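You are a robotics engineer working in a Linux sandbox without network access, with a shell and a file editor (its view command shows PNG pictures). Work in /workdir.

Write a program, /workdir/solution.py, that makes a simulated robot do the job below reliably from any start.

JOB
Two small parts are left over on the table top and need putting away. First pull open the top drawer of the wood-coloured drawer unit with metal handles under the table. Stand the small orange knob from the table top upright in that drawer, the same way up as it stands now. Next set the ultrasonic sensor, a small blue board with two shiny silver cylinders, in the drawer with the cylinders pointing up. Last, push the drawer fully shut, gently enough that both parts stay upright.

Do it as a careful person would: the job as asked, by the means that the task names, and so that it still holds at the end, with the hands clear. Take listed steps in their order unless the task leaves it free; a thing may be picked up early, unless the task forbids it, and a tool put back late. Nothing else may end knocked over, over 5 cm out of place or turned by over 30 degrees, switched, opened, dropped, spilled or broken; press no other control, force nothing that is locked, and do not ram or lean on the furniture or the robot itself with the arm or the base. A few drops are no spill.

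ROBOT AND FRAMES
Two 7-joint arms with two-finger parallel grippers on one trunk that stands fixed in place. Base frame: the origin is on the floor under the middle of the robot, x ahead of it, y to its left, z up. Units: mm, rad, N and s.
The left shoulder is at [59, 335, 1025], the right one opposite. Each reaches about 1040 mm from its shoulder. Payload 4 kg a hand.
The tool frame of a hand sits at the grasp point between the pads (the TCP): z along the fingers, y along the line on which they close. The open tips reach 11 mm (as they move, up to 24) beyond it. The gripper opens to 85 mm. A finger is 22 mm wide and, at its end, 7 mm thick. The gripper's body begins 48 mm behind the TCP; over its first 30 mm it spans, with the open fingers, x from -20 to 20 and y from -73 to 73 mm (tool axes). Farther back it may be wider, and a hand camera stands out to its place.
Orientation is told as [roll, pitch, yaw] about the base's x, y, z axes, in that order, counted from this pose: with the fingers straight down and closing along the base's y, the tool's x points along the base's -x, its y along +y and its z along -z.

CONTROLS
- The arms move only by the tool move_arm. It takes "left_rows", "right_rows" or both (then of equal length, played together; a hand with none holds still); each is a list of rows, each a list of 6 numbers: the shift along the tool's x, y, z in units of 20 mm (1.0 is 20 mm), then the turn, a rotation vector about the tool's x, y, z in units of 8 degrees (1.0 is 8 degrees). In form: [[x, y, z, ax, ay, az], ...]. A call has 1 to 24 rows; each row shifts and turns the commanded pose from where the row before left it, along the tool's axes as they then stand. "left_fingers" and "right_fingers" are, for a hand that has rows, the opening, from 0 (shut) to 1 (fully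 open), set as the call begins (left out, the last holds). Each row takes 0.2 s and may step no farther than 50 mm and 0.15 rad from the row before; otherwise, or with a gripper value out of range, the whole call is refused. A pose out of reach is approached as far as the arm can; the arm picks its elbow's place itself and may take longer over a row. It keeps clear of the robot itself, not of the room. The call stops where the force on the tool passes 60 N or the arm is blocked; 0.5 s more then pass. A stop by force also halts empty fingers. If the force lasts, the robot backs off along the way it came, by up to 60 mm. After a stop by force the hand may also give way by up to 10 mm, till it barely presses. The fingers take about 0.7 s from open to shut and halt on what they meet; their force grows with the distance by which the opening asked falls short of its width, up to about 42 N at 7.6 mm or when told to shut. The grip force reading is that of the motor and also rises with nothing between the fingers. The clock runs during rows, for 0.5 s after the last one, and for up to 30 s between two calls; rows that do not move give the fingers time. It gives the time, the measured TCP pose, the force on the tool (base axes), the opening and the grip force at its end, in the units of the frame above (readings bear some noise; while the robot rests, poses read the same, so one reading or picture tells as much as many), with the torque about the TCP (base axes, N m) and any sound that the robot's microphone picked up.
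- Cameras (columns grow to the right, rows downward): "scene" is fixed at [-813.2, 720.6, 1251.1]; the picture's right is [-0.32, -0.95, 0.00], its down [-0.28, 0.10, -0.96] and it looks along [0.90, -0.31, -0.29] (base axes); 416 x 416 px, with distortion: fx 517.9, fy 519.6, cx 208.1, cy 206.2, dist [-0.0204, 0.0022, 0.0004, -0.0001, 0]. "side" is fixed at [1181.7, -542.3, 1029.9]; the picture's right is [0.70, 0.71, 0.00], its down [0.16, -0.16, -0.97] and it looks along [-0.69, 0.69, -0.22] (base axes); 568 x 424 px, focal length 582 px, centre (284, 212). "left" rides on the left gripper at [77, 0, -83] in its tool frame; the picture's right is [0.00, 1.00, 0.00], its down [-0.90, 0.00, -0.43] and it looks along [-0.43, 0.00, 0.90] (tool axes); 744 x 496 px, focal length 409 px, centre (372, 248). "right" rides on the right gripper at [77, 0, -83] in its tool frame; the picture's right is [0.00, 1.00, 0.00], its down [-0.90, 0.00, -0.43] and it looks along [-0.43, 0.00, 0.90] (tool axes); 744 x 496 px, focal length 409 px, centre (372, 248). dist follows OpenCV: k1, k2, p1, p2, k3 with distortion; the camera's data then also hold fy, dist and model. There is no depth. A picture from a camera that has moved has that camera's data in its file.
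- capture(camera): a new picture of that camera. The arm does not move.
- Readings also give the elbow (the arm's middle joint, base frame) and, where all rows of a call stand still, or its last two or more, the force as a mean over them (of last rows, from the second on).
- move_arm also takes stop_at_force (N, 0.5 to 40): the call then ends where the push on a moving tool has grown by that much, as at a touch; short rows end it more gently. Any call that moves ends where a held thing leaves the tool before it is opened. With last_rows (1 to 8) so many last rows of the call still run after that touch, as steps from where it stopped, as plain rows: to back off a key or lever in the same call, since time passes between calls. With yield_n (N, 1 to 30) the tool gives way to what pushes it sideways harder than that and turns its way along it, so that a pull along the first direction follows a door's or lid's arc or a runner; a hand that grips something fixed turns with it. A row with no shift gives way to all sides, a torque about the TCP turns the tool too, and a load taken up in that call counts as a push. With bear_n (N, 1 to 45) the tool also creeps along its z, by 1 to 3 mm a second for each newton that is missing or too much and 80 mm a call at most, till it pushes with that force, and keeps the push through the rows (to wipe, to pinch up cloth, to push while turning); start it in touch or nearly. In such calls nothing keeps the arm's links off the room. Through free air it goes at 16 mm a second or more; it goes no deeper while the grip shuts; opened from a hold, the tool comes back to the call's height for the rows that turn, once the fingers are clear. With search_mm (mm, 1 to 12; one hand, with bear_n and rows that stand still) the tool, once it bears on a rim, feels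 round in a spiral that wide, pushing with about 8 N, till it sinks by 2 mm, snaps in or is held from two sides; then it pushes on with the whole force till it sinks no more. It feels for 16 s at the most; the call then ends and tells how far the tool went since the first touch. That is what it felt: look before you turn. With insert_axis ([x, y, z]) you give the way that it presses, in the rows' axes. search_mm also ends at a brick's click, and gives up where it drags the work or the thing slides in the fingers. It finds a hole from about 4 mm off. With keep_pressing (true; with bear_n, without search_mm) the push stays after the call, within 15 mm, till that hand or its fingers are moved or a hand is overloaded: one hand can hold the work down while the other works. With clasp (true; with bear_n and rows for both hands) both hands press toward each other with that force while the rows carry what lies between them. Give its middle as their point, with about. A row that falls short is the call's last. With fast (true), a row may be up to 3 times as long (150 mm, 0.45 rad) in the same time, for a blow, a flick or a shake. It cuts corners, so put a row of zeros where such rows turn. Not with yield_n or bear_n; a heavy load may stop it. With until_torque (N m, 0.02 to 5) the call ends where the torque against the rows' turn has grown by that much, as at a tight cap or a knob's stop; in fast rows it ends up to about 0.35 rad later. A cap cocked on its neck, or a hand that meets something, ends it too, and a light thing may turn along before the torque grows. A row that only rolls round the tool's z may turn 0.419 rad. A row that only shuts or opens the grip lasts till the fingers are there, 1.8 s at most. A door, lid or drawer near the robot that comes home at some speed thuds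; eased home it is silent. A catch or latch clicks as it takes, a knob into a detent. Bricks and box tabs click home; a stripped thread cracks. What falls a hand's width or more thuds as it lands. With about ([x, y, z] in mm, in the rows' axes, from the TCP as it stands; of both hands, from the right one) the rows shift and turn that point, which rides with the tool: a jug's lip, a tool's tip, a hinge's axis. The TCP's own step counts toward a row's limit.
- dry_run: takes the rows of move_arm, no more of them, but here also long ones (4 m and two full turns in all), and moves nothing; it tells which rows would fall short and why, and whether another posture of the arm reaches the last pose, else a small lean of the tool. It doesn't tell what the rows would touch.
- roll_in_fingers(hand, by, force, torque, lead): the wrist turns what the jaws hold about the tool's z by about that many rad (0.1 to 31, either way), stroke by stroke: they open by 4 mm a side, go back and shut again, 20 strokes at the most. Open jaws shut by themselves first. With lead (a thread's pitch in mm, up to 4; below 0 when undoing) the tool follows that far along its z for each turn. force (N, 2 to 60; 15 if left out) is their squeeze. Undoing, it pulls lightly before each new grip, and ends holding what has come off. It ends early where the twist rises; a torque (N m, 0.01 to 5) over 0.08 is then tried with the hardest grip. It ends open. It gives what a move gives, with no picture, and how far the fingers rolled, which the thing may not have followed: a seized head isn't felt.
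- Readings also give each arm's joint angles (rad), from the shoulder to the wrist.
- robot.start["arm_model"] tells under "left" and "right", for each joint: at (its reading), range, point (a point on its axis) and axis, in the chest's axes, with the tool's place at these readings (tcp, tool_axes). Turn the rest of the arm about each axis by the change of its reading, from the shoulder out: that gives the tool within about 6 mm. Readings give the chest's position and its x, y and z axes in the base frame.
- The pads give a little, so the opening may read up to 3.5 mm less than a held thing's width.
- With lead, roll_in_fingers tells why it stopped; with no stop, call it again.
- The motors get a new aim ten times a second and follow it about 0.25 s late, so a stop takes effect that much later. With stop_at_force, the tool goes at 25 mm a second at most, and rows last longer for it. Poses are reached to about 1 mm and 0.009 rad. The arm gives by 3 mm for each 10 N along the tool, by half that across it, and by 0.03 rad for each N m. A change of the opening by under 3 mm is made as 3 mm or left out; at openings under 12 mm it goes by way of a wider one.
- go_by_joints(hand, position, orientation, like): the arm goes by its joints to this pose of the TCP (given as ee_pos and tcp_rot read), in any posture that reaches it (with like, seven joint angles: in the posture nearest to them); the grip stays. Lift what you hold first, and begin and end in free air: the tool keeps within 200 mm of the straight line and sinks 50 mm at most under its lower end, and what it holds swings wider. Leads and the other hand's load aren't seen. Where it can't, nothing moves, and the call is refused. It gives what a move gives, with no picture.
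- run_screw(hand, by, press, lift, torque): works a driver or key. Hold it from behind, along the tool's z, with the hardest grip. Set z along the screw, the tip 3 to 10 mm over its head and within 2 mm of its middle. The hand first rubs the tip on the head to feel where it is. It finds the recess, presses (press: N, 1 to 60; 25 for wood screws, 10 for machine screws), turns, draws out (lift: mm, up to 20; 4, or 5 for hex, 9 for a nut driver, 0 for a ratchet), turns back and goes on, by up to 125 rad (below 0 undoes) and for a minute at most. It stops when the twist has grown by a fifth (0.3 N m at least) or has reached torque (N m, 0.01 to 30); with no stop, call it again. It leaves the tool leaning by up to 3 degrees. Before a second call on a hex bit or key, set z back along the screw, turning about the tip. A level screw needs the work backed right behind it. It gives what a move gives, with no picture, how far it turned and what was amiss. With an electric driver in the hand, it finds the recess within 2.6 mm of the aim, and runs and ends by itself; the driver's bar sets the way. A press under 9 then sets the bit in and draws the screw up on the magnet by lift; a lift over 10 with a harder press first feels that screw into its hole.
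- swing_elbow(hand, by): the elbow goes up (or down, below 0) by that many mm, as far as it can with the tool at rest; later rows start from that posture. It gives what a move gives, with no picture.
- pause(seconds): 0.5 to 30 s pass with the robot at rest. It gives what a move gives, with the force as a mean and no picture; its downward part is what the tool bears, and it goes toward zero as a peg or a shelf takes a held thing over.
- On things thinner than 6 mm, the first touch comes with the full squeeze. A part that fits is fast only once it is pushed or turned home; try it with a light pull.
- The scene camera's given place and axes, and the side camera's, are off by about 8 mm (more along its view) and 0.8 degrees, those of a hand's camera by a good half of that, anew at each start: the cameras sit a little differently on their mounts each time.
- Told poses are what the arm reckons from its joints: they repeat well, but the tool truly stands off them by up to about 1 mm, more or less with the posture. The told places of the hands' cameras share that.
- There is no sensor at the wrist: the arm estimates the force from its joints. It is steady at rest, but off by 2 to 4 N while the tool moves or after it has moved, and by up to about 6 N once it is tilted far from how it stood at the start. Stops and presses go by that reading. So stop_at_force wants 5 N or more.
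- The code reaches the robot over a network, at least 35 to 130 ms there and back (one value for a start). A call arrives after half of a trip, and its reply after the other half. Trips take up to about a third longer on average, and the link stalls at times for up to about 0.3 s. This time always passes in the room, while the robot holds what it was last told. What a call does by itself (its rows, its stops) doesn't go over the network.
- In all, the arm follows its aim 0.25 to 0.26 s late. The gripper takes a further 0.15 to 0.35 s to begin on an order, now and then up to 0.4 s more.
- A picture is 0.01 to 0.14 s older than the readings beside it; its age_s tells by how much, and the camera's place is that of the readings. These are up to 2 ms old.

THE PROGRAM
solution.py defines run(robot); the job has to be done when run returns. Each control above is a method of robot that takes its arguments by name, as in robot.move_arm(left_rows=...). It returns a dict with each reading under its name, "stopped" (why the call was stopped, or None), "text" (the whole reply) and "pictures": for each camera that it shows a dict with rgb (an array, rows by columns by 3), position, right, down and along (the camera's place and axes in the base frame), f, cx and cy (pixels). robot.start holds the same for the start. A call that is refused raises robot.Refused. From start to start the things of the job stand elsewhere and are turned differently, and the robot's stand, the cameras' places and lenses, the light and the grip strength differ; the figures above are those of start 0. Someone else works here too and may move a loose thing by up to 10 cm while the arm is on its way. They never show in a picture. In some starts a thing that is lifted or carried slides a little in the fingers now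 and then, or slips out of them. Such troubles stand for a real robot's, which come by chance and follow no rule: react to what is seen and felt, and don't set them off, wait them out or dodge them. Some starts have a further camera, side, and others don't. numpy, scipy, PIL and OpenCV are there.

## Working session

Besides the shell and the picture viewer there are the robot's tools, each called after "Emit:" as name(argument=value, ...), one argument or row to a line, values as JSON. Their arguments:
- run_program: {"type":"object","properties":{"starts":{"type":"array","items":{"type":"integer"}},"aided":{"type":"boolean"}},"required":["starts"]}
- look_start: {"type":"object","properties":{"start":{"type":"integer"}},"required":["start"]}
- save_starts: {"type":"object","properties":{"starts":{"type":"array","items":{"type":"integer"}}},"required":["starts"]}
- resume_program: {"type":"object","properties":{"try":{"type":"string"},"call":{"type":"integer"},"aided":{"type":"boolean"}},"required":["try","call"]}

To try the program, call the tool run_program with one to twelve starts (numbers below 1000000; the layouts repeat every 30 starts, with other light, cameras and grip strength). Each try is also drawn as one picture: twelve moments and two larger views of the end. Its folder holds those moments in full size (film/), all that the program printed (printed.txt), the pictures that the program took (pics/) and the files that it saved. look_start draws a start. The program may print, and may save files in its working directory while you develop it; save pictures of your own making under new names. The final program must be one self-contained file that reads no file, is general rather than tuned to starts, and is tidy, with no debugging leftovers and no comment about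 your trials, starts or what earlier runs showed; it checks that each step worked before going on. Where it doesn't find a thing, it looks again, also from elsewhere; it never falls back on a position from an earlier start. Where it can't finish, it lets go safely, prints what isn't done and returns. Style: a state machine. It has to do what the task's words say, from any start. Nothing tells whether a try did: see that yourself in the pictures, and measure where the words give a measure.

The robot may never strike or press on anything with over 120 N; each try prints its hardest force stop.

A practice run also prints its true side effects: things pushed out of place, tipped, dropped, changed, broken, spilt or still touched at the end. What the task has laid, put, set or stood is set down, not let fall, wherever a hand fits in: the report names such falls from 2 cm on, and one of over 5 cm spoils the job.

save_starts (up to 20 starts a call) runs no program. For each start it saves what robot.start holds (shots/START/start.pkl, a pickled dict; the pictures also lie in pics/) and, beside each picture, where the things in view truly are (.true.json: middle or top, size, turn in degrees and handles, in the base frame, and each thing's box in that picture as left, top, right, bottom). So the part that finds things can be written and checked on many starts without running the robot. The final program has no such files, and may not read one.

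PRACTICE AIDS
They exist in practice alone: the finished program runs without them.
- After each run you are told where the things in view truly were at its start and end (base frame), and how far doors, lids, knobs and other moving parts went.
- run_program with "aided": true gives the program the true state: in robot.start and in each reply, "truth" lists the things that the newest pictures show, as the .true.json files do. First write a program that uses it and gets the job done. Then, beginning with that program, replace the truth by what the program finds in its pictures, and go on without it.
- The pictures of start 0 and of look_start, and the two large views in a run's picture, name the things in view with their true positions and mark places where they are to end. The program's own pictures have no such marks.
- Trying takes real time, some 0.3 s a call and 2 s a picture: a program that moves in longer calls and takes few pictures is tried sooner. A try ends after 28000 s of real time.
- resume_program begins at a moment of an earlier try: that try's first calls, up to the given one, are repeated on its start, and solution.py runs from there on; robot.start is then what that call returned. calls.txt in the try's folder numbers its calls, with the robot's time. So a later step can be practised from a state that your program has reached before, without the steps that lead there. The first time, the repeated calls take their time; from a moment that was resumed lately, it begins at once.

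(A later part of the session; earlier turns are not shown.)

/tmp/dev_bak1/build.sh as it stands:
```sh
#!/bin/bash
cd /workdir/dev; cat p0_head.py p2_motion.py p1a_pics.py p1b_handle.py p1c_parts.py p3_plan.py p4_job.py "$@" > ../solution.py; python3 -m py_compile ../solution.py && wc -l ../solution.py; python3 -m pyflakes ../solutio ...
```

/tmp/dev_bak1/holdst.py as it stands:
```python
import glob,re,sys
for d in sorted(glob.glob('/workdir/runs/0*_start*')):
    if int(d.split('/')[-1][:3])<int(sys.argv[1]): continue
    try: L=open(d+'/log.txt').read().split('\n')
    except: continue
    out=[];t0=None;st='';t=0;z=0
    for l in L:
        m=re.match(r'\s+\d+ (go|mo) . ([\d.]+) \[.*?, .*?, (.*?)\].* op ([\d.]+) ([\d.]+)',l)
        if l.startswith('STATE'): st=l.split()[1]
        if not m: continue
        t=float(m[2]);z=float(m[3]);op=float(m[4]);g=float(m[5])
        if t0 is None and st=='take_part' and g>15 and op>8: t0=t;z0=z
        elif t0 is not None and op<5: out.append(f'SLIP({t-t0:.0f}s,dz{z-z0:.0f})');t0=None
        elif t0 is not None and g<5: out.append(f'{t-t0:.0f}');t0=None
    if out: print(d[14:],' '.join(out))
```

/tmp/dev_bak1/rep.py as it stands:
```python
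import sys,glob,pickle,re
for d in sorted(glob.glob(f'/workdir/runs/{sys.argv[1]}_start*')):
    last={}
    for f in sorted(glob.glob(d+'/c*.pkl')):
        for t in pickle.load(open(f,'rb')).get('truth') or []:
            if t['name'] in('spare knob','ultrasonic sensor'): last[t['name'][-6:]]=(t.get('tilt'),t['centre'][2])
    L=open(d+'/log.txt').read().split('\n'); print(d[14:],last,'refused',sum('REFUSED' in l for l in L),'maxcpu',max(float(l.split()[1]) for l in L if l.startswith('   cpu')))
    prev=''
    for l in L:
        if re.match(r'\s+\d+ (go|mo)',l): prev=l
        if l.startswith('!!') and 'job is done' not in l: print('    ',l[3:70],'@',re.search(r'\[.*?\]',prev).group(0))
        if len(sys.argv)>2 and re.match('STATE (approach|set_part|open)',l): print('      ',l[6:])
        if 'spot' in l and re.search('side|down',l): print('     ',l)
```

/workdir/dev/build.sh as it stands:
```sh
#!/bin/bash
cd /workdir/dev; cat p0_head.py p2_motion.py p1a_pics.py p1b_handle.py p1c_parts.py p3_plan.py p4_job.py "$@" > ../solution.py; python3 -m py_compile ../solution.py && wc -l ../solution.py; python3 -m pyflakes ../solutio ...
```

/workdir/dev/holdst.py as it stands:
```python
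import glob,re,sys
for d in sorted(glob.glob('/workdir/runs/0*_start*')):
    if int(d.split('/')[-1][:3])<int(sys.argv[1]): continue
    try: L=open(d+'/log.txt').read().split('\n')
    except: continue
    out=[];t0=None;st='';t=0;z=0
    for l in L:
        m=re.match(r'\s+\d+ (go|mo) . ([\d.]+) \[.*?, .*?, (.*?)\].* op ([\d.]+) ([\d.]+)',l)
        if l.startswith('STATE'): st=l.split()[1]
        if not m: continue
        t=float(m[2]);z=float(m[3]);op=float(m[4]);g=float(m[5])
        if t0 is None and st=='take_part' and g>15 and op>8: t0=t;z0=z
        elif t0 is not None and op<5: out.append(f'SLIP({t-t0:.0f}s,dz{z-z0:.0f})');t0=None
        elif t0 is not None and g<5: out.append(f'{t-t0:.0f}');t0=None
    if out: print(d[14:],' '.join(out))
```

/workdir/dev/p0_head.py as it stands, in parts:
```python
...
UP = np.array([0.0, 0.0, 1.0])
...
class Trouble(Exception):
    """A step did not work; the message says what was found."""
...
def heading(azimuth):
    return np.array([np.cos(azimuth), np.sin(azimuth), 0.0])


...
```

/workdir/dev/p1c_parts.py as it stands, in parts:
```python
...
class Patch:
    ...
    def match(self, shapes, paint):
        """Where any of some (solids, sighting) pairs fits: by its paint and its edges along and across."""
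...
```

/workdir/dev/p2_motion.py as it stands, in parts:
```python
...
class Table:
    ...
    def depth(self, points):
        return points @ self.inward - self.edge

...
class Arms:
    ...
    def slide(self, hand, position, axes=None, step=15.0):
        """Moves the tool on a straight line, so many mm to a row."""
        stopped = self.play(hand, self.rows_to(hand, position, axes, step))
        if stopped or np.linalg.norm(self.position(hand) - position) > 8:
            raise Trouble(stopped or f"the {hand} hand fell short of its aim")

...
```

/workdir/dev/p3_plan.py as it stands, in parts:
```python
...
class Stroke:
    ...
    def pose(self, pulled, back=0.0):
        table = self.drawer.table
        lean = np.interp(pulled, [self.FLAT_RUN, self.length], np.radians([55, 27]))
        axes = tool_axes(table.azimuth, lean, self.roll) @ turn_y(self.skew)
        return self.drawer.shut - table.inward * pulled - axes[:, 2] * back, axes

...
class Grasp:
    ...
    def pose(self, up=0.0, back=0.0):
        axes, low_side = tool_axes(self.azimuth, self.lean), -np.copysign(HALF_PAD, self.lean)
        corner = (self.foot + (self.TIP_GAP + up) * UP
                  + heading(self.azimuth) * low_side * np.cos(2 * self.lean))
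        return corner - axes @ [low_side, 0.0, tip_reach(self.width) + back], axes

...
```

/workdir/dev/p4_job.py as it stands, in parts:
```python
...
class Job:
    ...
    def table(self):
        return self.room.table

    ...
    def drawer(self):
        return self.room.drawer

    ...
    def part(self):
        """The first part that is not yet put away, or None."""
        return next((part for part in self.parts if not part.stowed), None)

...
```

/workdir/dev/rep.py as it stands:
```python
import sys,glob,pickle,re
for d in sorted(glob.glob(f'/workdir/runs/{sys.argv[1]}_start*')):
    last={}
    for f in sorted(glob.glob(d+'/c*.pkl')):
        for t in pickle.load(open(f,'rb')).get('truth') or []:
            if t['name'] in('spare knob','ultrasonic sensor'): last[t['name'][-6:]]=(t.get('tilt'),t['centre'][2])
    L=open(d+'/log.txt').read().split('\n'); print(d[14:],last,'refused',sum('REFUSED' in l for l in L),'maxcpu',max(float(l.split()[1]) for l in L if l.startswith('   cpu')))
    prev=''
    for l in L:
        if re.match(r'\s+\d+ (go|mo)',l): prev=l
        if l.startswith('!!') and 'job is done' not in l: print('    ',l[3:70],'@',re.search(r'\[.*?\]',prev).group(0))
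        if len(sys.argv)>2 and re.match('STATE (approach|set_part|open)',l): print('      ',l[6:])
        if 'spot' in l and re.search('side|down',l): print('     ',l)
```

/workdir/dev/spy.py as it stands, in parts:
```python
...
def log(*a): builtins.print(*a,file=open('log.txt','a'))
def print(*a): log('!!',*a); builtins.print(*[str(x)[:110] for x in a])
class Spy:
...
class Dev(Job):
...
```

Emit:
run_program(
  starts=[60,61,62,63,64,65,66,67,68,69,70,71],
  aided=true,
)

```text
start 60: the program ran to its end; ended at 246 s after 92 calls; force stops 0; side effects: none; picture: runs/017_start60/film.png
truly, at the start (base frame, mm): top pedestal drawer middle [864.0, 554.0, 503.0], slid to 0.0 (shut 0.0, open 455.0); spare knob middle [518.0, 681.0, 767.0], turned -30.0 degrees; ultrasonic sensor middle [519.0, 529.0, 768.0], turned -41.0 degrees; steel parts dish middle [661.0, 753.0, 781.0], turned -45.0 degrees; cross screwdriver middle [604.0, 881.0, 775.0], turned 41.0 degrees; soldering tile middle [799.0, 637.0, 763.0], turned -43.0 degrees; cell tester middle [525.0, 924.0, 776.0], turned -45.0 degrees
truly, at the end (base frame, mm): top pedestal drawer middle [864.0, 554.0, 503.0], slid to -0.0 (shut 0.0, open 455.0); spare knob middle [855.0, 478.0, 498.0], turned -56.0 degrees; ultrasonic sensor middle [788.0, 547.0, 498.0], turned -3.0 degrees; steel parts dish middle [661.0, 753.0, 781.0], turned -45.0 degrees
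truly, parts that move: top pedestal drawer slides from 0 (shut) to 455 (open) mm: 0 at the start, 0 to 339.6 on the way, -0 at the end; kitchen scale tare button slides from 0 (shut) to 2 (open) mm: -0 at the start, -0 to -0 on the way, -0 at the end; fan rotor turns from 0 (shut) to 360 (open) degrees: 0 at the start, 0 to 0 on the way, 0 at the end; solder wire turns from 0 (shut) to 70 (open) degrees: 0 at the start, 0 to 0 on the way, 0 at the end; middle pedestal drawer slides from 0 (shut) to 455 (open) mm: 0 at the start, 0 to 0 on the way, 0 at the end; speed dial turns from -120 (shut) to 120 (open) degrees: -120 at the start, -120 to -120 on the way, -120 at the end; servo dial turns from -120 (shut) to 120 (open) degrees: -120 at the start, -120 to -120 on the way, -120 at the end; test key slides from 0 (shut) to 3 (open) mm: -0 at the start, -0 to -0 on the way, -0 at the end
The job is done.

start 61: the program ran to its end; ended at 260 s after 89 calls; force stops 0; side effects: none; picture: runs/017_start61/film.png
truly, at the start (base frame, mm): top pedestal drawer middle [953.0, -220.0, 503.0], slid to 0.0 (shut 0.0, open 455.0); spare knob middle [841.0, -63.0, 767.0], turned 163.0 degrees; ultrasonic sensor middle [760.0, -144.0, 768.0], turned -99.0 degrees; sponge middle [710.0, -510.0, 776.0]; pliers middle [768.0, -367.0, 768.0], turned -20.0 degrees
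truly, at the end (base frame, mm): top pedestal drawer middle [953.0, -220.0, 503.0], slid to 0.0 (shut 0.0, open 455.0); spare knob middle [904.0, -170.0, 498.0], turned 162.0 degrees; ultrasonic sensor middle [900.0, -274.0, 498.0], turned -154.0 degrees; sponge middle [710.0, -510.0, 776.0]
truly, parts that move: top pedestal drawer slides from 0 (shut) to 455 (open) mm: 0 at the start, 0 to 338.6 on the way, 0 at the end; test key slides from 0 (shut) to 3 (open) mm: -0 at the start, -0 to -0 on the way, -0 at the end; sprung contact slides from 0 (shut) to 3 (open) mm: 0 at the start, 0 to 0 on the way, 0 at the end; ribbon span turns from 0 (shut) to 75 (open) degrees: 0.7 at the start, 0.7 to 0.7 on the way, 0.7 at the end; solder wire turns from 0 (shut) to 70 (open) degrees: 0 at the start, 0 to 0 on the way, 0 at the end; solder wire turns from 0 (shut) to 70 (open) degrees: 0 at the start, 0 to 0 on the way, 0 at the end; middle pedestal drawer slides from 0 (shut) to 455 (open) mm: 0 at the start, 0 to 0 on the way, 0 at the end; run key slides from 0 (shut) to 3 (open) mm: -0 at the start, -0 to -0 on the way, -0 at the end
The job is done.

start 62: the program ran to its end; ended at 246 s after 87 calls; force stops 0; side effects: none; picture: runs/017_start62/film.png
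truly, at the start (base frame, mm): top pedestal drawer middle [1003.0, -220.0, 503.0], slid to 0.0 (shut 0.0, open 455.0); spare knob middle [692.0, -191.0, 767.0], turned -56.0 degrees; ultrasonic sensor middle [872.0, -14.0, 768.0], turned 118.0 degrees; sponge middle [760.0, -510.0, 776.0]; pliers middle [818.0, -368.0, 768.0], turned -20.0 degrees
truly, at the end (base frame, mm): top pedestal drawer middle [1003.0, -220.0, 503.0], slid to 0.0 (shut 0.0, open 455.0); spare knob middle [956.0, -170.0, 498.0], turned -52.0 degrees; ultrasonic sensor middle [985.0, -266.0, 498.0], turned 96.0 degrees
truly, parts that move: top pedestal drawer slides from 0 (shut) to 455 (open) mm: 0 at the start, 0 to 339 on the way, 0 at the end; sprung contact slides from 0 (shut) to 3 (open) mm: 0 at the start, 0 to 0 on the way, 0 at the end; test key slides from 0 (shut) to 3 (open) mm: -0 at the start, -0 to -0 on the way, -0 at the end; ribbon span turns from 0 (shut) to 75 (open) degrees: -0.8 at the start, -0.8 to -0.8 on the way, -0.8 at the end; ribbon span turns from 0 (shut) to 75 (open) degrees: 0.7 at the start, 0.7 to 0.7 on the way, 0.7 at the end; kitchen scale tare button slides from 0 (shut) to 2 (open) mm: -0 at the start, -0 to -0 on the way, -0 at the end; solder wire turns from 0 (shut) to 70 (open) degrees: 0 at the start, 0 to 0 on the way, 0 at the end; solder wire turns from 0 (shut) to 70 (open) degrees: 0 at the start, 0 to 0 on the way, 0 at the end
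The job is done.

start 63: the program ran to its end; ended at 261 s after 93 calls; force stops 0; side effects: none; picture: runs/017_start63/film.png
truly, at the start (base frame, mm): top pedestal drawer middle [1003.0, -170.0, 503.0], slid to 0.0 (shut 0.0, open 455.0); spare knob middle [744.0, 30.0, 767.0], turned 67.0 degrees; ultrasonic sensor middle [702.0, -212.0, 768.0], turned 134.0 degrees; sponge middle [760.0, -460.0, 776.0]; pliers middle [818.0, -317.0, 768.0], turned -20.0 degrees; kitchen scale tare button middle [854.0, -505.0, 779.0], slid to -0.0 (shut 0.0, open 2.0)
truly, at the end (base frame, mm): top pedestal drawer middle [1003.0, -170.0, 503.0], slid to 0.1 (shut 0.0, open 455.0); spare knob middle [944.0, -219.0, 498.0], turned 45.0 degrees; ultrasonic sensor middle [952.0, -121.0, 498.0], turned -161.0 degrees
truly, parts that move: top pedestal drawer slides from 0 (shut) to 455 (open) mm: 0 at the start, 0 to 338.7 on the way, 0.1 at the end; kitchen scale tare button slides from 0 (shut) to 2 (open) mm: -0 at the start, -0 to -0 on the way, -0 at the end; test key slides from 0 (shut) to 3 (open) mm: -0 at the start, -0 to -0 on the way, -0 at the end; sprung contact slides from 0 (shut) to 3 (open) mm: 0 at the start, 0 to 0 on the way, 0 at the end; solder wire turns from 0 (shut) to 70 (open) degrees: 0 at the start, 0 to 0 on the way, 0 at the end; solder wire turns from 0 (shut) to 70 (open) degrees: 0 at the start, 0 to 0 on the way, 0 at the end; middle pedestal drawer slides from 0 (shut) to 455 (open) mm: 0 at the start, 0 to 0 on the way, 0 at the end; speed dial turns from -120 (shut) to 120 (open) degrees: -120 at the start, -120 to -120 on the way, -120 at the end
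The job is done.

start 64: the program ran to its end; ended at 251 s after 89 calls; force stops 0; side effects: none; picture: runs/017_start64/film.png
truly, at the start (base frame, mm): top pedestal drawer middle [953.0, -170.0, 503.0], slid to 0.0 (shut 0.0, open 455.0); spare knob middle [647.0, 232.0, 767.0], turned -30.0 degrees; ultrasonic sensor middle [801.0, 38.0, 768.0], turned -28.0 degrees; pliers middle [768.0, -318.0, 768.0], turned -20.0 degrees; sponge middle [710.0, -460.0, 776.0]
truly, at the end (base frame, mm): top pedestal drawer middle [953.0, -170.0, 503.0], slid to 0.0 (shut 0.0, open 455.0); spare knob middle [890.0, -219.0, 498.0], turned -68.0 degrees; ultrasonic sensor middle [854.0, -161.0, 498.0], turned -58.0 degrees
truly, parts that move: top pedestal drawer slides from 0 (shut) to 455 (open) mm: 0 at the start, 0 to 338 on the way, 0 at the end; test key slides from 0 (shut) to 3 (open) mm: -0 at the start, -0 to -0 on the way, -0 at the end; sprung contact slides from 0 (shut) to 3 (open) mm: 0 at the start, 0 to 0 on the way, 0 at the end; servo dial turns from -120 (shut) to 120 (open) degrees: -120 at the start, -120 to -120 on the way, -120 at the end; kitchen scale tare button slides from 0 (shut) to 2 (open) mm: -0 at the start, -0 to -0 on the way, -0 at the end; solder wire turns from 0 (shut) to 70 (open) degrees: 0 at the start, 0 to 0 on the way, 0 at the end; solder wire turns from 0 (shut) to 70 (open) degrees: 0 at the start, 0 to 0 on the way, 0 at the end; middle pedestal drawer slides from 0 (shut) to 455 (open) mm: 0 at the start, 0 to 0 on the way, 0 at the end
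carry_part: stopped (left hand): the held thing left the tool; the commanded pose is now the measured one
The job is done.

start 65: the program ran to its end; ended at 259 s after 90 calls; force stops 0; side effects: none; picture: runs/017_start65/film.png
truly, at the start (base frame, mm): top pedestal drawer middle [903.0, -70.0, 503.0], slid to 0.0 (shut 0.0, open 455.0); spare knob middle [817.0, 77.0, 767.0], turned -175.0 degrees; ultrasonic sensor middle [674.0, -36.0, 768.0], turned 46.0 degrees; sponge middle [660.0, -360.0, 776.0]; pliers middle [718.0, -218.0, 768.0], turned -20.0 degrees; kitchen scale tare button middle [754.0, -405.0, 779.0], slid to -0.0 (shut 0.0, open 2.0); kitchen scale middle [840.0, -350.0, 769.0], turned -90.0 degrees; wire offcut middle [888.0, 218.0, 775.0], turned -104.0 degrees; wire offcut middle [900.0, 215.0, 775.0], turned -92.0 degrees; steel parts dish middle [900.0, 215.0, 781.0], turned -90.0 degrees
truly, at the end (base frame, mm): top pedestal drawer middle [903.0, -70.0, 503.0], slid to -0.0 (shut 0.0, open 455.0); spare knob middle [811.0, 6.0, 498.0], turned 129.0 degrees; ultrasonic sensor middle [813.0, -94.0, 498.0], turned 48.0 degrees
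truly, parts that move: top pedestal drawer slides from 0 (shut) to 455 (open) mm: 0 at the start, 0 to 278.9 on the way, -0 at the end; kitchen scale tare button slides from 0 (shut) to 2 (open) mm: -0 at the start, -0 to -0 on the way, -0 at the end; solder wire turns from 0 (shut) to 70 (open) degrees: 0 at the start, 0 to 0 on the way, 0 at the end; run key slides from 0 (shut) to 3 (open) mm: -0 at the start, -0 to -0 on the way, -0 at the end; speed dial turns from -120 (shut) to 120 (open) degrees: -120 at the start, -120 to -120 on the way, -120 at the end; solder wire turns from 0 (shut) to 70 (open) degrees: 0 at the start, 0 to 0 on the way, 0 at the end; solder wire turns from 0 (shut) to 70 (open) degrees: 0 at the start, 0 to 0 on the way, 0 at the end; middle pedestal drawer slides from 0 (shut) to 455 (open) mm: 0 at the start, 0 to 0 on the way, 0 at the end
The job is done.

start 66: the program ran to its end; ended at 234 s after 85 calls; force stops 0; side effects: none; picture: runs/017_start66/film.png
truly, at the start (base frame, mm): top pedestal drawer middle [1003.0, -170.0, 503.0], slid to 0.0 (shut 0.0, open 455.0); spare knob middle [860.0, -103.0, 767.0], turned 125.0 degrees; ultrasonic sensor middle [861.0, -212.0, 768.0], turned 124.0 degrees; sponge middle [760.0, -460.0, 776.0]; pliers middle [818.0, -317.0, 768.0], turned -20.0 degrees; kitchen scale tare button middle [854.0, -505.0, 779.0], slid to -0.0 (shut 0.0, open 2.0)
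truly, at the end (base frame, mm): top pedestal drawer middle [1003.0, -170.0, 503.0], slid to 0.0 (shut 0.0, open 455.0); spare knob middle [956.0, -120.0, 498.0], turned 130.0 degrees; ultrasonic sensor middle [955.0, -215.0, 498.0], turned 120.0 degrees
truly, parts that move: top pedestal drawer slides from 0 (shut) to 455 (open) mm: 0 at the start, 0 to 339.1 on the way, 0 at the end; kitchen scale tare button slides from 0 (shut) to 2 (open) mm: -0 at the start, -0 to -0 on the way, -0 at the end; test key slides from 0 (shut) to 3 (open) mm: -0 at the start, -0 to -0 on the way, -0 at the end; sprung contact slides from 0 (shut) to 3 (open) mm: 0 at the start, 0 to 0 on the way, 0 at the end; servo dial turns from -120 (shut) to 120 (open) degrees: -120 at the start, -120 to -120 on the way, -120 at the end; solder wire turns from 0 (shut) to 70 (open) degrees: 0 at the start, 0 to 0 on the way, 0 at the end; solder wire turns from 0 (shut) to 70 (open) degrees: 0 at the start, 0 to 0 on the way, 0 at the end; middle pedestal drawer slides from 0 (shut) to 455 (open) mm: 0 at the start, 0 to 0 on the way, 0 at the end
The job is done.

start 67: the program ran to its end; ended at 326 s after 124 calls; force stops 0; side effects: none; picture: runs/017_start67/film.png
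truly, at the start (base frame, mm): top pedestal drawer middle [971.0, 236.0, 503.0], slid to 0.0 (shut 0.0, open 455.0); spare knob middle [707.0, 303.0, 767.0], turned -159.0 degrees; ultrasonic sensor middle [661.0, 108.0, 768.0], turned -26.0 degrees; steel parts dish middle [767.0, 435.0, 781.0], turned -45.0 degrees
truly, at the end (base frame, mm): top pedestal drawer middle [970.0, 235.0, 503.0], slid to 0.2 (shut 0.0, open 455.0); spare knob middle [952.0, 146.0, 498.0], turned 156.0 degrees; ultrasonic sensor middle [918.0, 248.0, 498.0], turned 29.0 degrees; battery lead middle [451.0, 731.0, 762.0]; 9 volt battery middle [412.0, 799.0, 768.0], turned -45.0 degrees; AA battery middle [382.0, 824.0, 767.0], turned 45.0 degrees; AA battery middle [372.0, 834.0, 767.0], turned 45.0 degrees; AA battery middle [362.0, 844.0, 767.0], turned 45.0 degrees; cell tester middle [631.0, 606.0, 776.0], turned -45.0 degrees; AA battery middle [352.0, 854.0, 767.0], turned 45.0 degrees; servo middle [524.0, 821.0, 766.0], turned -45.0 degrees; motor shield middle [425.0, 900.0, 770.0], turned -45.0 degrees; battery holder middle [311.0, 895.0, 767.0], turned -45.0 degrees; cross screwdriver middle [710.0, 562.0, 775.0], turned 41.0 degrees; gear motor middle [582.0, 858.0, 771.0], turned -48.0 degrees; robot wheel middle [624.0, 821.0, 773.0], turned -45.0 degrees
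truly, parts that move: top pedestal drawer slides from 0 (shut) to 455 (open) mm: 0 at the start, 0 to 335.6 on the way, 0.2 at the end; speed dial turns from -120 (shut) to 120 (open) degrees: -120 at the start, -120 to -120 on the way, -120 at the end; servo dial turns from -120 (shut) to 120 (open) degrees: -120 at the start, -120 to -120 on the way, -120 at the end; fan rotor turns from 0 (shut) to 360 (open) degrees: 0 at the start, 0 to 0 on the way, 0 at the end; solder wire turns from 0 (shut) to 70 (open) degrees: 0 at the start, 0 to 0 on the way, 0 at the end; test key slides from 0 (shut) to 3 (open) mm: -0 at the start, -0 to -0 on the way, -0 at the end; middle pedestal drawer slides from 0 (shut) to 455 (open) mm: 0 at the start, 0 to 0 on the way, 0 at the end
carry_part: stopped (left hand): the held thing left the tool; the commanded pose is now the measured one
carry_part: stopped (left hand): the held thing left the tool; the commanded pose is now the measured one
The job is done.

start 68: the program ran to its end; ended at 261 s after 91 calls; force stops 0; side effects: none; picture: runs/017_start68/film.png
truly, at the start (base frame, mm): top pedestal drawer middle [953.0, -220.0, 503.0], slid to 0.0 (shut 0.0, open 455.0); spare knob middle [742.0, 90.0, 767.0], turned -8.0 degrees; ultrasonic sensor middle [660.0, 5.0, 768.0], turned -71.0 degrees; sponge middle [710.0, -510.0, 776.0]; pliers middle [768.0, -368.0, 768.0], turned -20.0 degrees; kitchen scale tare button middle [804.0, -555.0, 779.0], slid to -0.0 (shut 0.0, open 2.0)
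truly, at the end (base frame, mm): top pedestal drawer middle [953.0, -220.0, 503.0], slid to -0.0 (shut 0.0, open 455.0); spare knob middle [892.0, -273.0, 498.0], turned -39.0 degrees; ultrasonic sensor middle [902.0, -175.0, 498.0], turned -160.0 degrees; sponge middle [710.0, -510.0, 776.0]
truly, parts that move: top pedestal drawer slides from 0 (shut) to 455 (open) mm: 0 at the start, 0 to 336.6 on the way, -0 at the end; kitchen scale tare button slides from 0 (shut) to 2 (open) mm: -0 at the start, -0 to -0 on the way, -0 at the end; sprung contact slides from 0 (shut) to 3 (open) mm: 0 at the start, 0 to 0 on the way, 0 at the end; test key slides from 0 (shut) to 3 (open) mm: -0 at the start, -0 to -0 on the way, -0 at the end; solder wire turns from 0 (shut) to 70 (open) degrees: 0 at the start, 0 to 0 on the way, 0 at the end; solder wire turns from 0 (shut) to 70 (open) degrees: 0 at the start, 0 to 0 on the way, 0 at the end; middle pedestal drawer slides from 0 (shut) to 455 (open) mm: 0 at the start, 0 to 0 on the way, 0 at the end; fume fan switch turns from 11 (shut) to -11 (open) degrees: 11 at the start, 11 to 11 on the way, 11 at the end
The job is done.

start 69: the program ran to its end; ended at 242 s after 89 calls; force stops 0; side effects: none; picture: runs/017_start69/film.png
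truly, at the start (base frame, mm): top pedestal drawer middle [1003.0, -170.0, 503.0], slid to 0.0 (shut 0.0, open 455.0); spare knob middle [693.0, -226.0, 767.0], turned -1.0 degrees; ultrasonic sensor middle [827.0, -18.0, 768.0], turned 22.0 degrees; sponge middle [760.0, -460.0, 776.0]; pliers middle [818.0, -318.0, 768.0], turned -20.0 degrees; kitchen scale tare button middle [854.0, -505.0, 779.0], slid to -0.0 (shut 0.0, open 2.0)
truly, at the end (base frame, mm): top pedestal drawer middle [1003.0, -170.0, 503.0], slid to 0.1 (shut 0.0, open 455.0); spare knob middle [955.0, -121.0, 498.0], turned 10.0 degrees; ultrasonic sensor middle [958.0, -220.0, 498.0], turned 37.0 degrees
truly, parts that move: top pedestal drawer slides from 0 (shut) to 455 (open) mm: 0 at the start, 0 to 338.5 on the way, 0.1 at the end; kitchen scale tare button slides from 0 (shut) to 2 (open) mm: -0 at the start, -0 to -0 on the way, -0 at the end; test key slides from 0 (shut) to 3 (open) mm: -0 at the start, -0 to -0 on the way, -0 at the end; sprung contact slides from 0 (shut) to 3 (open) mm: 0 at the start, 0 to 0 on the way, 0 at the end; servo dial turns from -120 (shut) to 120 (open) degrees: -120 at the start, -120 to -120 on the way, -120 at the end; solder wire turns from 0 (shut) to 70 (open) degrees: 0 at the start, 0 to 0 on the way, 0 at the end; solder wire turns from 0 (shut) to 70 (open) degrees: 0 at the start, 0 to 0 on the way, 0 at the end; middle pedestal drawer slides from 0 (shut) to 455 (open) mm: 0 at the start, 0 to 0 on the way, 0 at the end
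The job is done.

start 70: the program ran to its end; ended at 255 s after 92 calls; force stops 0; side effects: none; picture: runs/017_start70/film.png
truly, at the start (base frame, mm): top pedestal drawer middle [1053.0, -120.0, 503.0], slid to 0.0 (shut 0.0, open 455.0); spare knob middle [871.0, 62.0, 767.0], turned -83.0 degrees; ultrasonic sensor middle [796.0, 114.0, 768.0], turned 100.0 degrees; pliers middle [868.0, -268.0, 768.0], turned -20.0 degrees; sponge middle [810.0, -410.0, 776.0]
truly, at the end (base frame, mm): top pedestal drawer middle [1053.0, -120.0, 503.0], slid to -0.0 (shut 0.0, open 455.0); spare knob middle [1006.0, -168.0, 498.0], turned -104.0 degrees; ultrasonic sensor middle [1001.0, -65.0, 498.0], turned 147.0 degrees
truly, parts that move: top pedestal drawer slides from 0 (shut) to 455 (open) mm: 0 at the start, 0 to 338.8 on the way, -0 at the end; test key slides from 0 (shut) to 3 (open) mm: -0 at the start, -0 to -0 on the way, -0 at the end; sprung contact slides from 0 (shut) to 3 (open) mm: 0 at the start, 0 to 0 on the way, 0 at the end; ribbon end turns from 0 (shut) to 75 (open) degrees: -0 at the start, -0 to -0 on the way, -0 at the end; servo dial turns from -120 (shut) to 120 (open) degrees: -120 at the start, -120 to -120 on the way, -120 at the end; ribbon end turns from 0 (shut) to 75 (open) degrees: -0 at the start, -0 to -0 on the way, -0 at the end; kitchen scale tare button slides from 0 (shut) to 2 (open) mm: -0 at the start, -0 to -0 on the way, -0 at the end; solder wire turns from 0 (shut) to 70 (open) degrees: 0 at the start, 0 to 0 on the way, 0 at the end
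The job is done.

start 71: the program ran to its end; ended at 263 s after 95 calls; force stops 0; side effects: none; picture: runs/017_start71/film.png
truly, at the start (base frame, mm): top pedestal drawer middle [1003.0, -220.0, 503.0], slid to 0.0 (shut 0.0, open 455.0); spare knob middle [808.0, 136.0, 767.0], turned 59.0 degrees; ultrasonic sensor middle [885.0, -44.0, 768.0], turned 63.0 degrees; pliers middle [818.0, -368.0, 768.0], turned -20.0 degrees
truly, at the end (base frame, mm): top pedestal drawer middle [1003.0, -220.0, 503.0], slid to -0.0 (shut 0.0, open 455.0); spare knob middle [941.0, -171.0, 498.0], turned 30.0 degrees; ultrasonic sensor middle [973.0, -266.0, 498.0], turned 44.0 degrees
truly, parts that move: top pedestal drawer slides from 0 (shut) to 455 (open) mm: 0 at the start, 0 to 337.7 on the way, -0 at the end; sprung contact slides from 0 (shut) to 3 (open) mm: 0 at the start, 0 to 0 on the way, 0 at the end; test key slides from 0 (shut) to 3 (open) mm: -0 at the start, -0 to -0 on the way, -0 at the end; ribbon span turns from 0 (shut) to 75 (open) degrees: 0.7 at the start, 0.7 to 0.7 on the way, 0.7 at the end; ribbon span turns from 0 (shut) to 75 (open) degrees: 0.7 at the start, 0.7 to 0.7 on the way, 0.7 at the end; kitchen scale tare button slides from 0 (shut) to 2 (open) mm: -0 at the start, -0 to -0 on the way, -0 at the end; solder wire turns from 0 (shut) to 70 (open) degrees: 0 at the start, 0 to 0 on the way, 0 at the end; solder wire turns from 0 (shut) to 70 (open) degrees: 0 at the start, 0 to 0 on the way, 0 at the end
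The job is done.
```

```bash
cd /workdir; python3 dev/rep.py 017; python3 dev/holdst.py 17; grep -E "STATE (approach|set_part|recov|find_part|check_parts)|!!|spot" runs/017_start64/log.txt | cut -c1-120 | tail -16
```

```text
017_start60 {'e knob': (0, 498.0), 'sensor': (0, 498.0)} refused 1 maxcpu 4.0
017_start61 {'e knob': (0, 498.0), 'sensor': (0, 498.0)} refused 1 maxcpu 4.2
017_start62 {'e knob': (0, 498.0), 'sensor': (0, 498.0)} refused 0 maxcpu 6.0
017_start63 {'e knob': (0, 498.0), 'sensor': (0, 498.0)} refused 0 maxcpu 8.1
017_start64 {'e knob': (0, 498.0), 'sensor': (0, 498.0)} refused 0 maxcpu 5.4
     carry_part: stopped (left hand): the held thing left the tool; the  @ [504.3, -162.2, 842.4]
017_start65 {'e knob': (0, 498.0), 'sensor': (0, 498.0)} refused 1 maxcpu 4.8
017_start66 {'e knob': (0, 498.0), 'sensor': (0, 498.0)} refused 0 maxcpu 4.4
017_start67 {'e knob': (0, 498.0), 'sensor': (0, 498.0)} refused 0 maxcpu 5.0
     carry_part: stopped (left hand): the held thing left the tool; the  @ [720.3, 136.9, 829.3]
     carry_part: stopped (left hand): the held thing left the tool; the  @ [718.8, 86.8, 831.8]
017_start68 {'e knob': (0, 498.0), 'sensor': (0, 498.0)} refused 1 maxcpu 6.1
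017_start69 {'e knob': (0, 498.0), 'sensor': (0, 498.0)} refused 1 maxcpu 5.3
017_start70 {'e knob': (0, 498.0), 'sensor': (0, 498.0)} refused 0 maxcpu 4.5
017_start71 {'e knob': (0, 498.0), 'sensor': (0, 498.0)} refused 1 maxcpu 5.1
017_start60 27 30
017_start61 29 18
017_start62 14 26
017_start63 15 15
017_start64 16 12
017_start65 29 14
017_start66 16 16
017_start67 SLIP(3s,dz40) 18 SLIP(10s,dz43) 15
017_start68 15 27
017_start69 14 30
017_start70 17 20
017_start71 16 27
   spot sensor [726. 194. 760.] None
   spot sensor [ 723. -206.  760.] ([798.4, 39.0, 760.4], 0.61, 151, 'upright', 0)
   spot sensor [ 723. -206.  760.] None
   spot sensor [ 723. -206.  760.] None
   spot sensor [797.  39. 760.] ([797.6, 39.4, 760.4], 0.86, -28, 'upright', 0)
STATE approach_part ('left', [798.0, 39.0, 760.0], -28, 25, 43, 'gap', 31)
   spot sensor [798.  39. 760.] ([797.3, 39.4, 760.4], 0.86, 151, 'upright', 0)
   spot sensor [797.  39. 760.] ([798.1, 39.9, 760.4], 0.72, -30, 'upright', 0)
!! carry_part: stopped (left hand): the held thing left the tool; the commanded pose is now the measured one
STATE recover 
STATE find_part 
   spot sensor [ 532. -170.  489.] ([513.4, -157.9, 489.4], 0.82, 122, 'upright', 0)
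STATE check_parts 
   spot knob [ 553. -220.  489.] ([551.7, -220.3, 489.4], 0.62, 0, 'upright', 0)
   spot sensor [ 513. -158.  489.] ([513.4, -158.2, 489.4], 0.81, 122, 'upright', 0)
!! The job is done.
```

View /workdir/runs/017_start65/film.png

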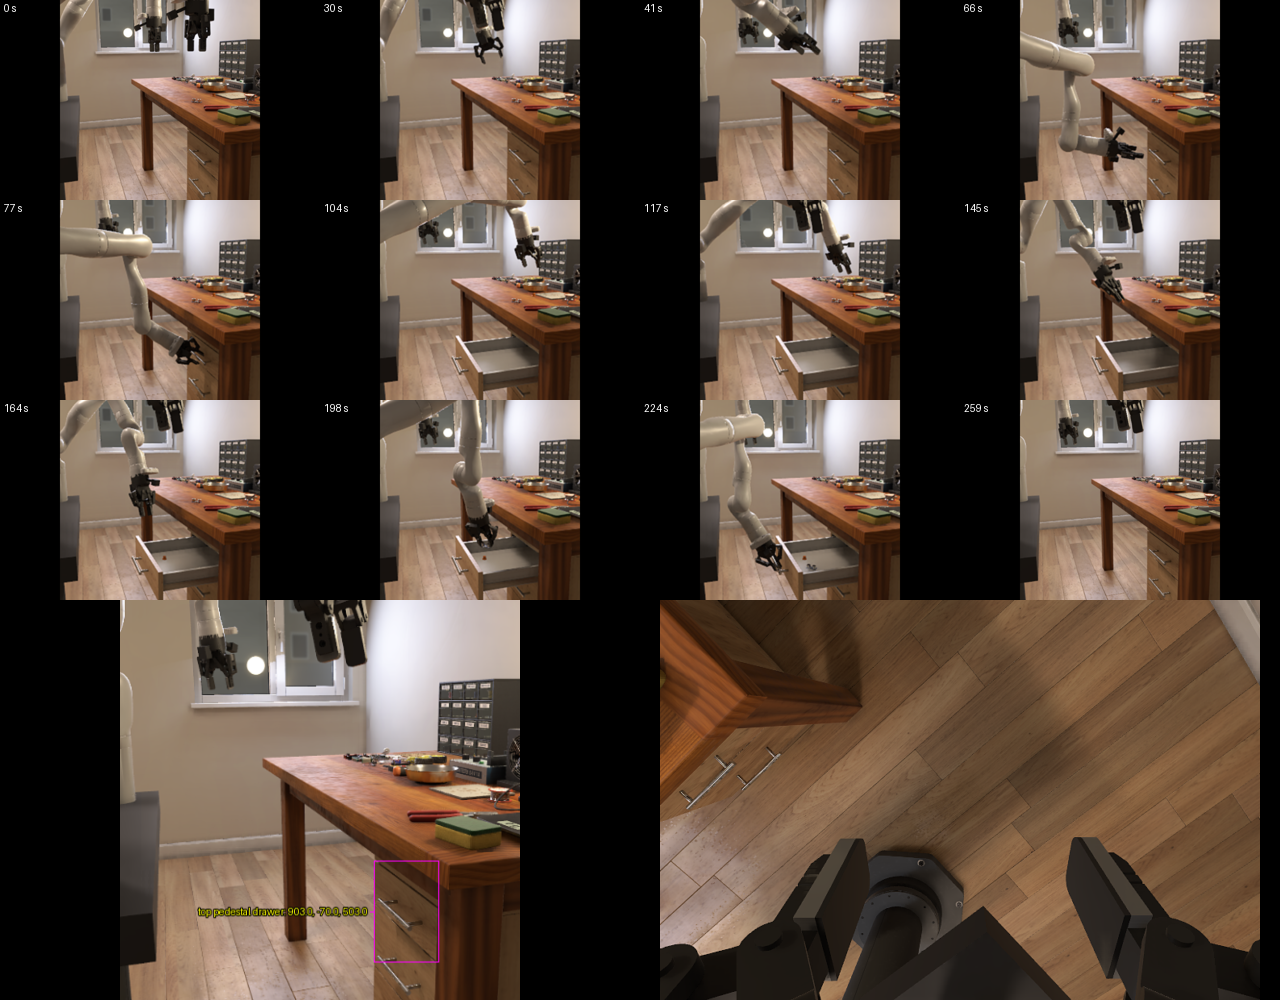

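```bash
cd /workdir; python3 - <<'E'
import glob,re,numpy as np
for d in sorted(glob.glob('runs/017_start*')):
    st='';mx={};snd=[];stops=[]
    for l in open(d+'/log.txt'):
        if l.startswith('STATE'): st=l.split()[1]
        m=re.match(r'\s+\d+ (go|mo) . [\d.]+ \[.*?\] F \[(.*?)\]',l)
        if m:
            f=np.linalg.norm(eval(m[2])); mx[st]=max(mx.get(st,0),f)
    print(d[-7:],{k[:6]:round(v) for k,v in mx.items() if v>6})
E
grep -il "thud\|click\|heard" runs/017*/calls.txt | head; grep -h REFUSED runs/017*/log.txt | cut -c1-140 | head -3; head -c 600 runs/017_start65/calls.txt
```

```text
start60 {}
start61 {}
start62 {'open_d': 7}
start63 {}
start64 {'open_d': 9, 'check_': 7}
start65 {'open_d': 6, 'shut_d': 8}
start66 {'open_d': 7, 'shut_d': 6}
start67 {'open_d': 7, 'shut_d': 7}
start68 {'open_d': 8}
start69 {'measur': 6, 'find_h': 7, 'open_d': 7, 'carry_': 6}
start70 {'open_d': 7}
start71 {'measur': 7, 'find_h': 7, 'shut_d': 7, 'check_': 7}
   REFUSED go_by_joints it found no way there; nothing moved [609.1897350499959, 404.9045750800408, 827.6112567625091] [0.49986539278710085,
   REFUSED go_by_joints it found no way there; nothing moved [662.9000098103761, -152.3239962756241, 829.7781536758877] [0.9231178903975651,
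   REFUSED go_by_joints it found no way there; nothing moved [616.0644328599282, 5.706646631303901, 830.1735220302209] [0.9432524716550904, 
1 8.7 s go_by_joints
2 13.0 s go_by_joints
3 17.4 s go_by_joints
4 17.4 s capture
5 21.8 s go_by_joints
6 21.8 s capture
7 29.6 s go_by_joints
8 29.7 s capture
9 35.6 s go_by_joints
10 40.7 s go_by_joints
11 40.8 s capture
12 45.1 s go_by_joints
13 45.1 s capture
14 53.0 s go_by_joints
15 53.0 s capture
16 59.4 s go_by_joints
17 63.0 s go_by_joints
18 63.0 s capture
19 65.8 s go_by_joints
20 65.8 s capture
21 71.1 s go_by_joints
22 73.3 s move_arm
23 77.1 s move_arm
24 78.9 s move_arm
25 81.7 s move_arm
26 85.5 s move_arm
27 88.1 s move_arm
28 89.7 s move_arm
29 98.3 s go_by_joints
30 101.7 s 
```

```bash
cd /workdir; for s in 60 62 65 71; do echo == $s; awk '/STATE carry/{f=1} /STATE check_parts/{f=0} f' runs/017_start$s/log.txt | sed -E "s/ F \[[^]]*\]//; s/ op [0-9. ]+q / /" | grep -v "STATE set" | cut -c1-118 | grep -v " mo "; done
```

```text
== 60
STATE carry_part 
   40 go l 108.8 [670.8, 491.6, 852.1] [-0.23, 0.68, 0.13, 1.9, 0.95, -0.23, -0.54] dq 0.05  
   41 go l 113.3 [607.9, 405.9, 829.8] [0.42, 0.85, 1.03, 1.92, 1.67, -0.87, -1.55] dq 0.06  
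   42 go l 116.7 [589.0, 211.8, 849.9] [0.5, 0.6, 0.54, 2.08, 1.43, -0.48, -1.23] dq 0.06  
   43 go l 121.7 [555.5, 246.2, 636.1] [0.16, 1.06, 0.0, 2.06, 0.0, -0.42, 0.0] dq 0.0  
   cpu 2.9
   cpu 0.0
STATE carry_part 
   66 go l 171.1 [472.6, 541.6, 871.5] [-0.6, 0.41, -0.19, 2.1, 0.44, 0.28, -0.18] dq 0.05  
   REFUSED go_by_joints it found no way there; nothing moved [609.1897350499959, 404.9045750800408, 827.6112567625091]
   67 go l 174.8 [607.7, 548.8, 843.3] [-0.03, 0.68, 0.51, 2.02, 1.03, -0.33, -0.96] dq 0.03  
   68 go l 178.1 [609.4, 404.9, 827.7] [0.5, 0.9, 1.12, 1.93, 1.63, -0.87, -1.68] dq 0.07  
   69 go l 183.2 [620.9, 200.5, 822.0] [0.63, 0.76, 0.61, 2.14, 0.71, -0.6, -0.64] dq 0.05  
   70 go l 185.9 [485.1, 309.8, 634.5] [0.04, 1.09, 0.0, 2.3, 0.0, -0.69, -0.0] dq 0.01  
   cpu 2.8
   cpu 0.0
== 62
STATE carry_part 
   43 go r 130.6 [569.3, -132.4, 824.2] [0.35, 0.63, -0.04, 1.88, 0.15, 0.26, 0.3] dq 0.01  
   44 go r 133.4 [559.3, -186.8, 634.6] [0.28, 1.07, 0.0, 2.01, 0.0, -0.38, 0.01] dq 0.01  
   cpu 1.3
   cpu 0.0
STATE carry_part 
   63 go r 174.3 [904.0, -60.3, 836.2] [0.06, 1.2, -0.47, 1.1, -0.74, -0.14, 0.92] dq 0.01  
   64 go r 178.9 [711.6, -151.4, 830.0] [-0.23, 1.09, -1.05, 1.62, -1.4, -0.88, 1.71] dq 0.08  
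   65 go r 183.6 [593.6, -134.4, 835.0] [0.17, 0.74, -0.43, 2.17, -0.72, -0.71, 0.83] dq 0.03  
   66 go r 186.8 [565.1, -278.5, 622.4] [0.1, 1.18, -0.0, 2.15, -0.01, -0.8, 0.01] dq 0.01  
   cpu 2.6
   cpu 0.0
== 65
STATE carry_part 
   44 go l 133.8 [784.2, -88.2, 828.7] [0.71, 1.06, 0.32, 1.28, 0.9, -0.13, -1.21] dq 0.03  
   REFUSED go_by_joints it found no way there; nothing moved [616.0644328599282, 5.706646631303901, 830.1735220302209]
   45 go l 137.3 [727.6, -80.7, 843.3] [0.8, 1.0, 0.59, 1.42, 1.36, -0.52, -1.45] dq 0.06  
   46 go l 139.3 [615.9, 5.6, 830.6] [0.94, 0.96, 0.94, 1.56, 1.79, -0.96, -1.7] dq 0.04  
   47 go l 145.1 [499.1, -30.2, 797.4] [0.92, 0.76, 0.42, 2.12, 0.75, -0.53, -0.72] dq 0.05  
   48 go l 148.9 [496.8, 55.6, 636.0] [0.3, 1.08, -0.18, 1.98, 0.29, -0.3, 0.3] dq 0.04  
   cpu 2.5
   cpu 0.0
STATE carry_part 
   68 go r 195.2 [498.5, -60.3, 844.8] [-0.06, 0.65, -0.58, 2.03, -0.03, 0.12, 0.47] dq 0.08  
   69 go r 197.5 [490.2, -138.9, 634.0] [0.13, 1.08, -0.19, 2.12, 0.19, -0.42, 0.43] dq 0.01  
   cpu 1.4
   cpu 0.0
== 71
STATE carry_part 
   42 go l 126.7 [714.8, -146.3, 829.5] [0.6, 1.13, -0.0, 0.75, -0.08, 0.83, 0.18] dq 0.0  
   43 go l 129.7 [611.7, -258.5, 834.4] [0.7, 1.06, -0.15, 0.95, -0.04, 0.61, 0.12] dq 0.01  
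   44 go l 132.0 [556.9, -128.1, 639.0] [0.74, 1.16, 0.0, 1.45, -0.02, 0.1, 0.03] dq 0.03  
   cpu 1.4
   cpu 0.0
STATE carry_part 
   63 go l 172.3 [873.9, -138.5, 829.9] [0.63, 1.28, 0.29, 0.88, 0.78, -0.13, -0.98] dq 0.03  
   REFUSED go_by_joints it found no way there; nothing moved [714.38004676655, -143.7958661324106, 829.6550185877604] 
   64 go l 174.5 [801.7, -181.8, 842.3] [0.78, 1.21, 0.55, 1.04, 1.19, -0.43, -1.46] dq 0.07  
   65 go l 176.9 [714.1, -143.5, 829.6] [0.96, 1.16, 0.92, 1.2, 1.55, -0.78, -1.97] dq 0.05  
   66 go l 181.6 [561.5, -303.5, 804.2] [1.1, 1.1, 0.47, 1.45, 0.72, -0.54, -1.04] dq 0.02  
   67 go l 185.4 [569.5, -203.1, 619.6] [0.8, 1.29, 0.0, 1.41, 0.04, -0.26, -0.04] dq 0.04  
   cpu 2.4
   cpu 0.0
```

```bash
cd /workdir/dev; cat > fault.py <<'E'
class Fault(Dev):
    """dev: each of several steps fails once"""
    done=Counter()
    def once(s,k,n=1):
        s.done[k]+=1
        if s.done[k]<=n: log('FAULT',k); return True
    def find_table(s):
        if s.once('table'): raise Trouble('injected')
        return Dev.find_table(s)
    def measure_table(s):
        if s.once('measure'): raise Trouble('injected')
        return Dev.measure_table(s)
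    def take_handle(s):
        k='handle%d'%s.opened
        if s.once(k):
            keep=s.drawer.shut.copy(); s.drawer.shut=keep+UP*(24 if s.opened else -24)
            try: return Dev.take_handle(s)
            except Trouble: raise
        return Dev.take_handle(s)
    def draw(s,pulled,step):
        if (pulled>200 and s.once('pull')) or (s.opened and pulled==100 and s.once('push')):
            Dev.draw(s,190,step); raise Trouble('injected')
        return Dev.draw(s,pulled,step)
    def check_drawer(s):
        if s.once('check'): raise Trouble('injected')
        return Dev.check_drawer(s)
    def set_part_down(s):
        if s.once('set'+s.part.name):
            s.failed_places.append(s.place); s.arms.slide(s.hand,*s.place.pose(up=10,back=10)); raise Trouble('injected')
        return Dev.set_part_down(s)
    def take_part(s):
        if s.once('take'+s.part.name): s.grasp.foot=s.grasp.foot-45*heading(s.grasp.azimuth)*(s.table.depth(s.grasp.foot)>80); s.arms.slide(s.hand,*s.grasp.pose(up=15,back=12))
        return Dev.take_part(s)
def run(robot):
    try: Fault(Spy(robot)).run()
    except Exception: log(traceback.format_exc()); raise
def print(*a): log('!!',*a)
E
./build.sh spy.py fault.py
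```

```text
1578 ../solution.py
```

Emit:
run_program(
  starts=[72,89,95],
  aided=true,
)

```text
start 72: the program ran to its end; ended at 868 s after 404 calls; force stops 0; side effects: none; picture: runs/018_start72/film.png
truly, at the start (base frame, mm): top pedestal drawer middle [1053.0, -120.0, 503.0], slid to 0.0 (shut 0.0, open 455.0); spare knob middle [823.0, -182.0, 767.0], turned 48.0 degrees; ultrasonic sensor middle [770.0, 152.0, 768.0], turned 77.0 degrees; sponge middle [810.0, -410.0, 776.0]; pliers middle [868.0, -268.0, 768.0], turned -20.0 degrees; kitchen scale tare button middle [904.0, -455.0, 779.0], slid to -0.0 (shut 0.0, open 2.0)
truly, at the end (base frame, mm): top pedestal drawer middle [1053.0, -120.0, 503.0], slid to 0.0 (shut 0.0, open 455.0); spare knob middle [991.0, -73.0, 498.0], turned 120.0 degrees; ultrasonic sensor middle [933.0, -216.0, 498.0], turned 82.0 degrees
truly, parts that move: top pedestal drawer slides from 0 (shut) to 455 (open) mm: 0 at the start, 0 to 335.4 on the way, 0 at the end; kitchen scale tare button slides from 0 (shut) to 2 (open) mm: -0 at the start, -0 to -0 on the way, -0 at the end; test key slides from 0 (shut) to 3 (open) mm: -0 at the start, -0 to -0 on the way, -0 at the end; run key slides from 0 (shut) to 3 (open) mm: -0 at the start, -0 to -0 on the way, -0 at the end; speed dial turns from -120 (shut) to 120 (open) degrees: -120 at the start, -120 to -120 on the way, -120 at the end; servo dial turns from -120 (shut) to 120 (open) degrees: -120 at the start, -120 to -120 on the way, -120 at the end; solder wire turns from 0 (shut) to 70 (open) degrees: 0 at the start, 0 to 0 on the way, 0 at the end; solder wire turns from 0 (shut) to 70 (open) degrees: 0 at the start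, 0 to 0 on the way, 0 at the end

start 89: the program ran to its end; ended at 503 s after 207 calls; force stops 0; side effects: none; picture: runs/018_start89/film.png
truly, at the start (base frame, mm): top pedestal drawer middle [864.0, 625.0, 503.0], slid to 0.0 (shut 0.0, open 455.0); spare knob middle [507.0, 789.0, 767.0], turned 96.0 degrees; ultrasonic sensor middle [732.0, 478.0, 768.0], turned 118.0 degrees; steel parts dish middle [661.0, 824.0, 781.0], turned -45.0 degrees
truly, at the end (base frame, mm): top pedestal drawer middle [864.0, 625.0, 503.0], slid to -0.0 (shut 0.0, open 455.0); spare knob middle [785.0, 616.0, 498.0], turned 56.0 degrees; ultrasonic sensor middle [938.0, 565.0, 498.0], turned 179.0 degrees
truly, parts that move: top pedestal drawer slides from 0 (shut) to 455 (open) mm: 0 at the start, 0 to 336.5 on the way, -0 at the end; kitchen scale tare button slides from 0 (shut) to 2 (open) mm: -0 at the start, -0 to -0 on the way, -0 at the end; fume fan switch turns from 11 (shut) to -11 (open) degrees: 11 at the start, 11 to 11 on the way, 11 at the end; fan rotor turns from 0 (shut) to 360 (open) degrees: 0 at the start, 0 to 0 on the way, 0 at the end; middle pedestal drawer slides from 0 (shut) to 455 (open) mm: 0 at the start, 0 to 0 on the way, 0 at the end; solder wire turns from 0 (shut) to 70 (open) degrees: 0 at the start, 0 to 0 on the way, 0 at the end; speed dial turns from -120 (shut) to 120 (open) degrees: -120 at the start, -120 to -120 on the way, -120 at the end; servo dial turns from -120 (shut) to 120 (open) degrees: -120 at the start, -120 to -120 on the way, -120 at the end

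start 95: the program ran to its end; ended at 191 s after 136 calls; force stops 0; side effects: none; picture: runs/018_start95/film.png
truly, at the start (base frame, mm): top pedestal drawer middle [903.0, -70.0, 503.0], slid to 0.0 (shut 0.0, open 455.0); spare knob middle [817.0, 77.0, 767.0], turned -175.0 degrees; ultrasonic sensor middle [674.0, -36.0, 768.0], turned 46.0 degrees; pliers middle [718.0, -218.0, 768.0], turned -20.0 degrees; sponge middle [660.0, -360.0, 776.0]
truly, at the end (base frame, mm): top pedestal drawer middle [714.0, -70.0, 503.0], slid to 188.2 (shut 0.0, open 455.0); spare knob middle [817.0, 77.0, 767.0], turned -175.0 degrees; top pedestal drawer inside top [775.0, -70.0, 490.0], turned -90.0 degrees; ultrasonic sensor middle [674.0, -36.0, 768.0], turned 46.0 degrees
truly, parts that move: top pedestal drawer slides from 0 (shut) to 455 (open) mm: 0 at the start, 0 to 188.2 on the way, 188.2 at the end; kitchen scale tare button slides from 0 (shut) to 2 (open) mm: -0 at the start, -0 to -0 on the way, -0 at the end; run key slides from 0 (shut) to 3 (open) mm: -0 at the start, -0 to -0 on the way, -0 at the end; fume fan switch turns from 11 (shut) to -11 (open) degrees: 11 at the start, 11 to 11 on the way, 11 at the end; fan rotor turns from 0 (shut) to 360 (open) degrees: 0 at the start, 0 to 0 on the way, 0 at the end; solder wire turns from 0 (shut) to 70 (open) degrees: 0 at the start, 0 to 0 on the way, 0 at the end; middle pedestal drawer slides from 0 (shut) to 455 (open) mm: 0 at the start, 0 to 0 on the way, 0 at the end; test key slides from 0 (shut) to 3 (open) mm: -0 at the start, -0 to -0 on the way, -0 at the end
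```

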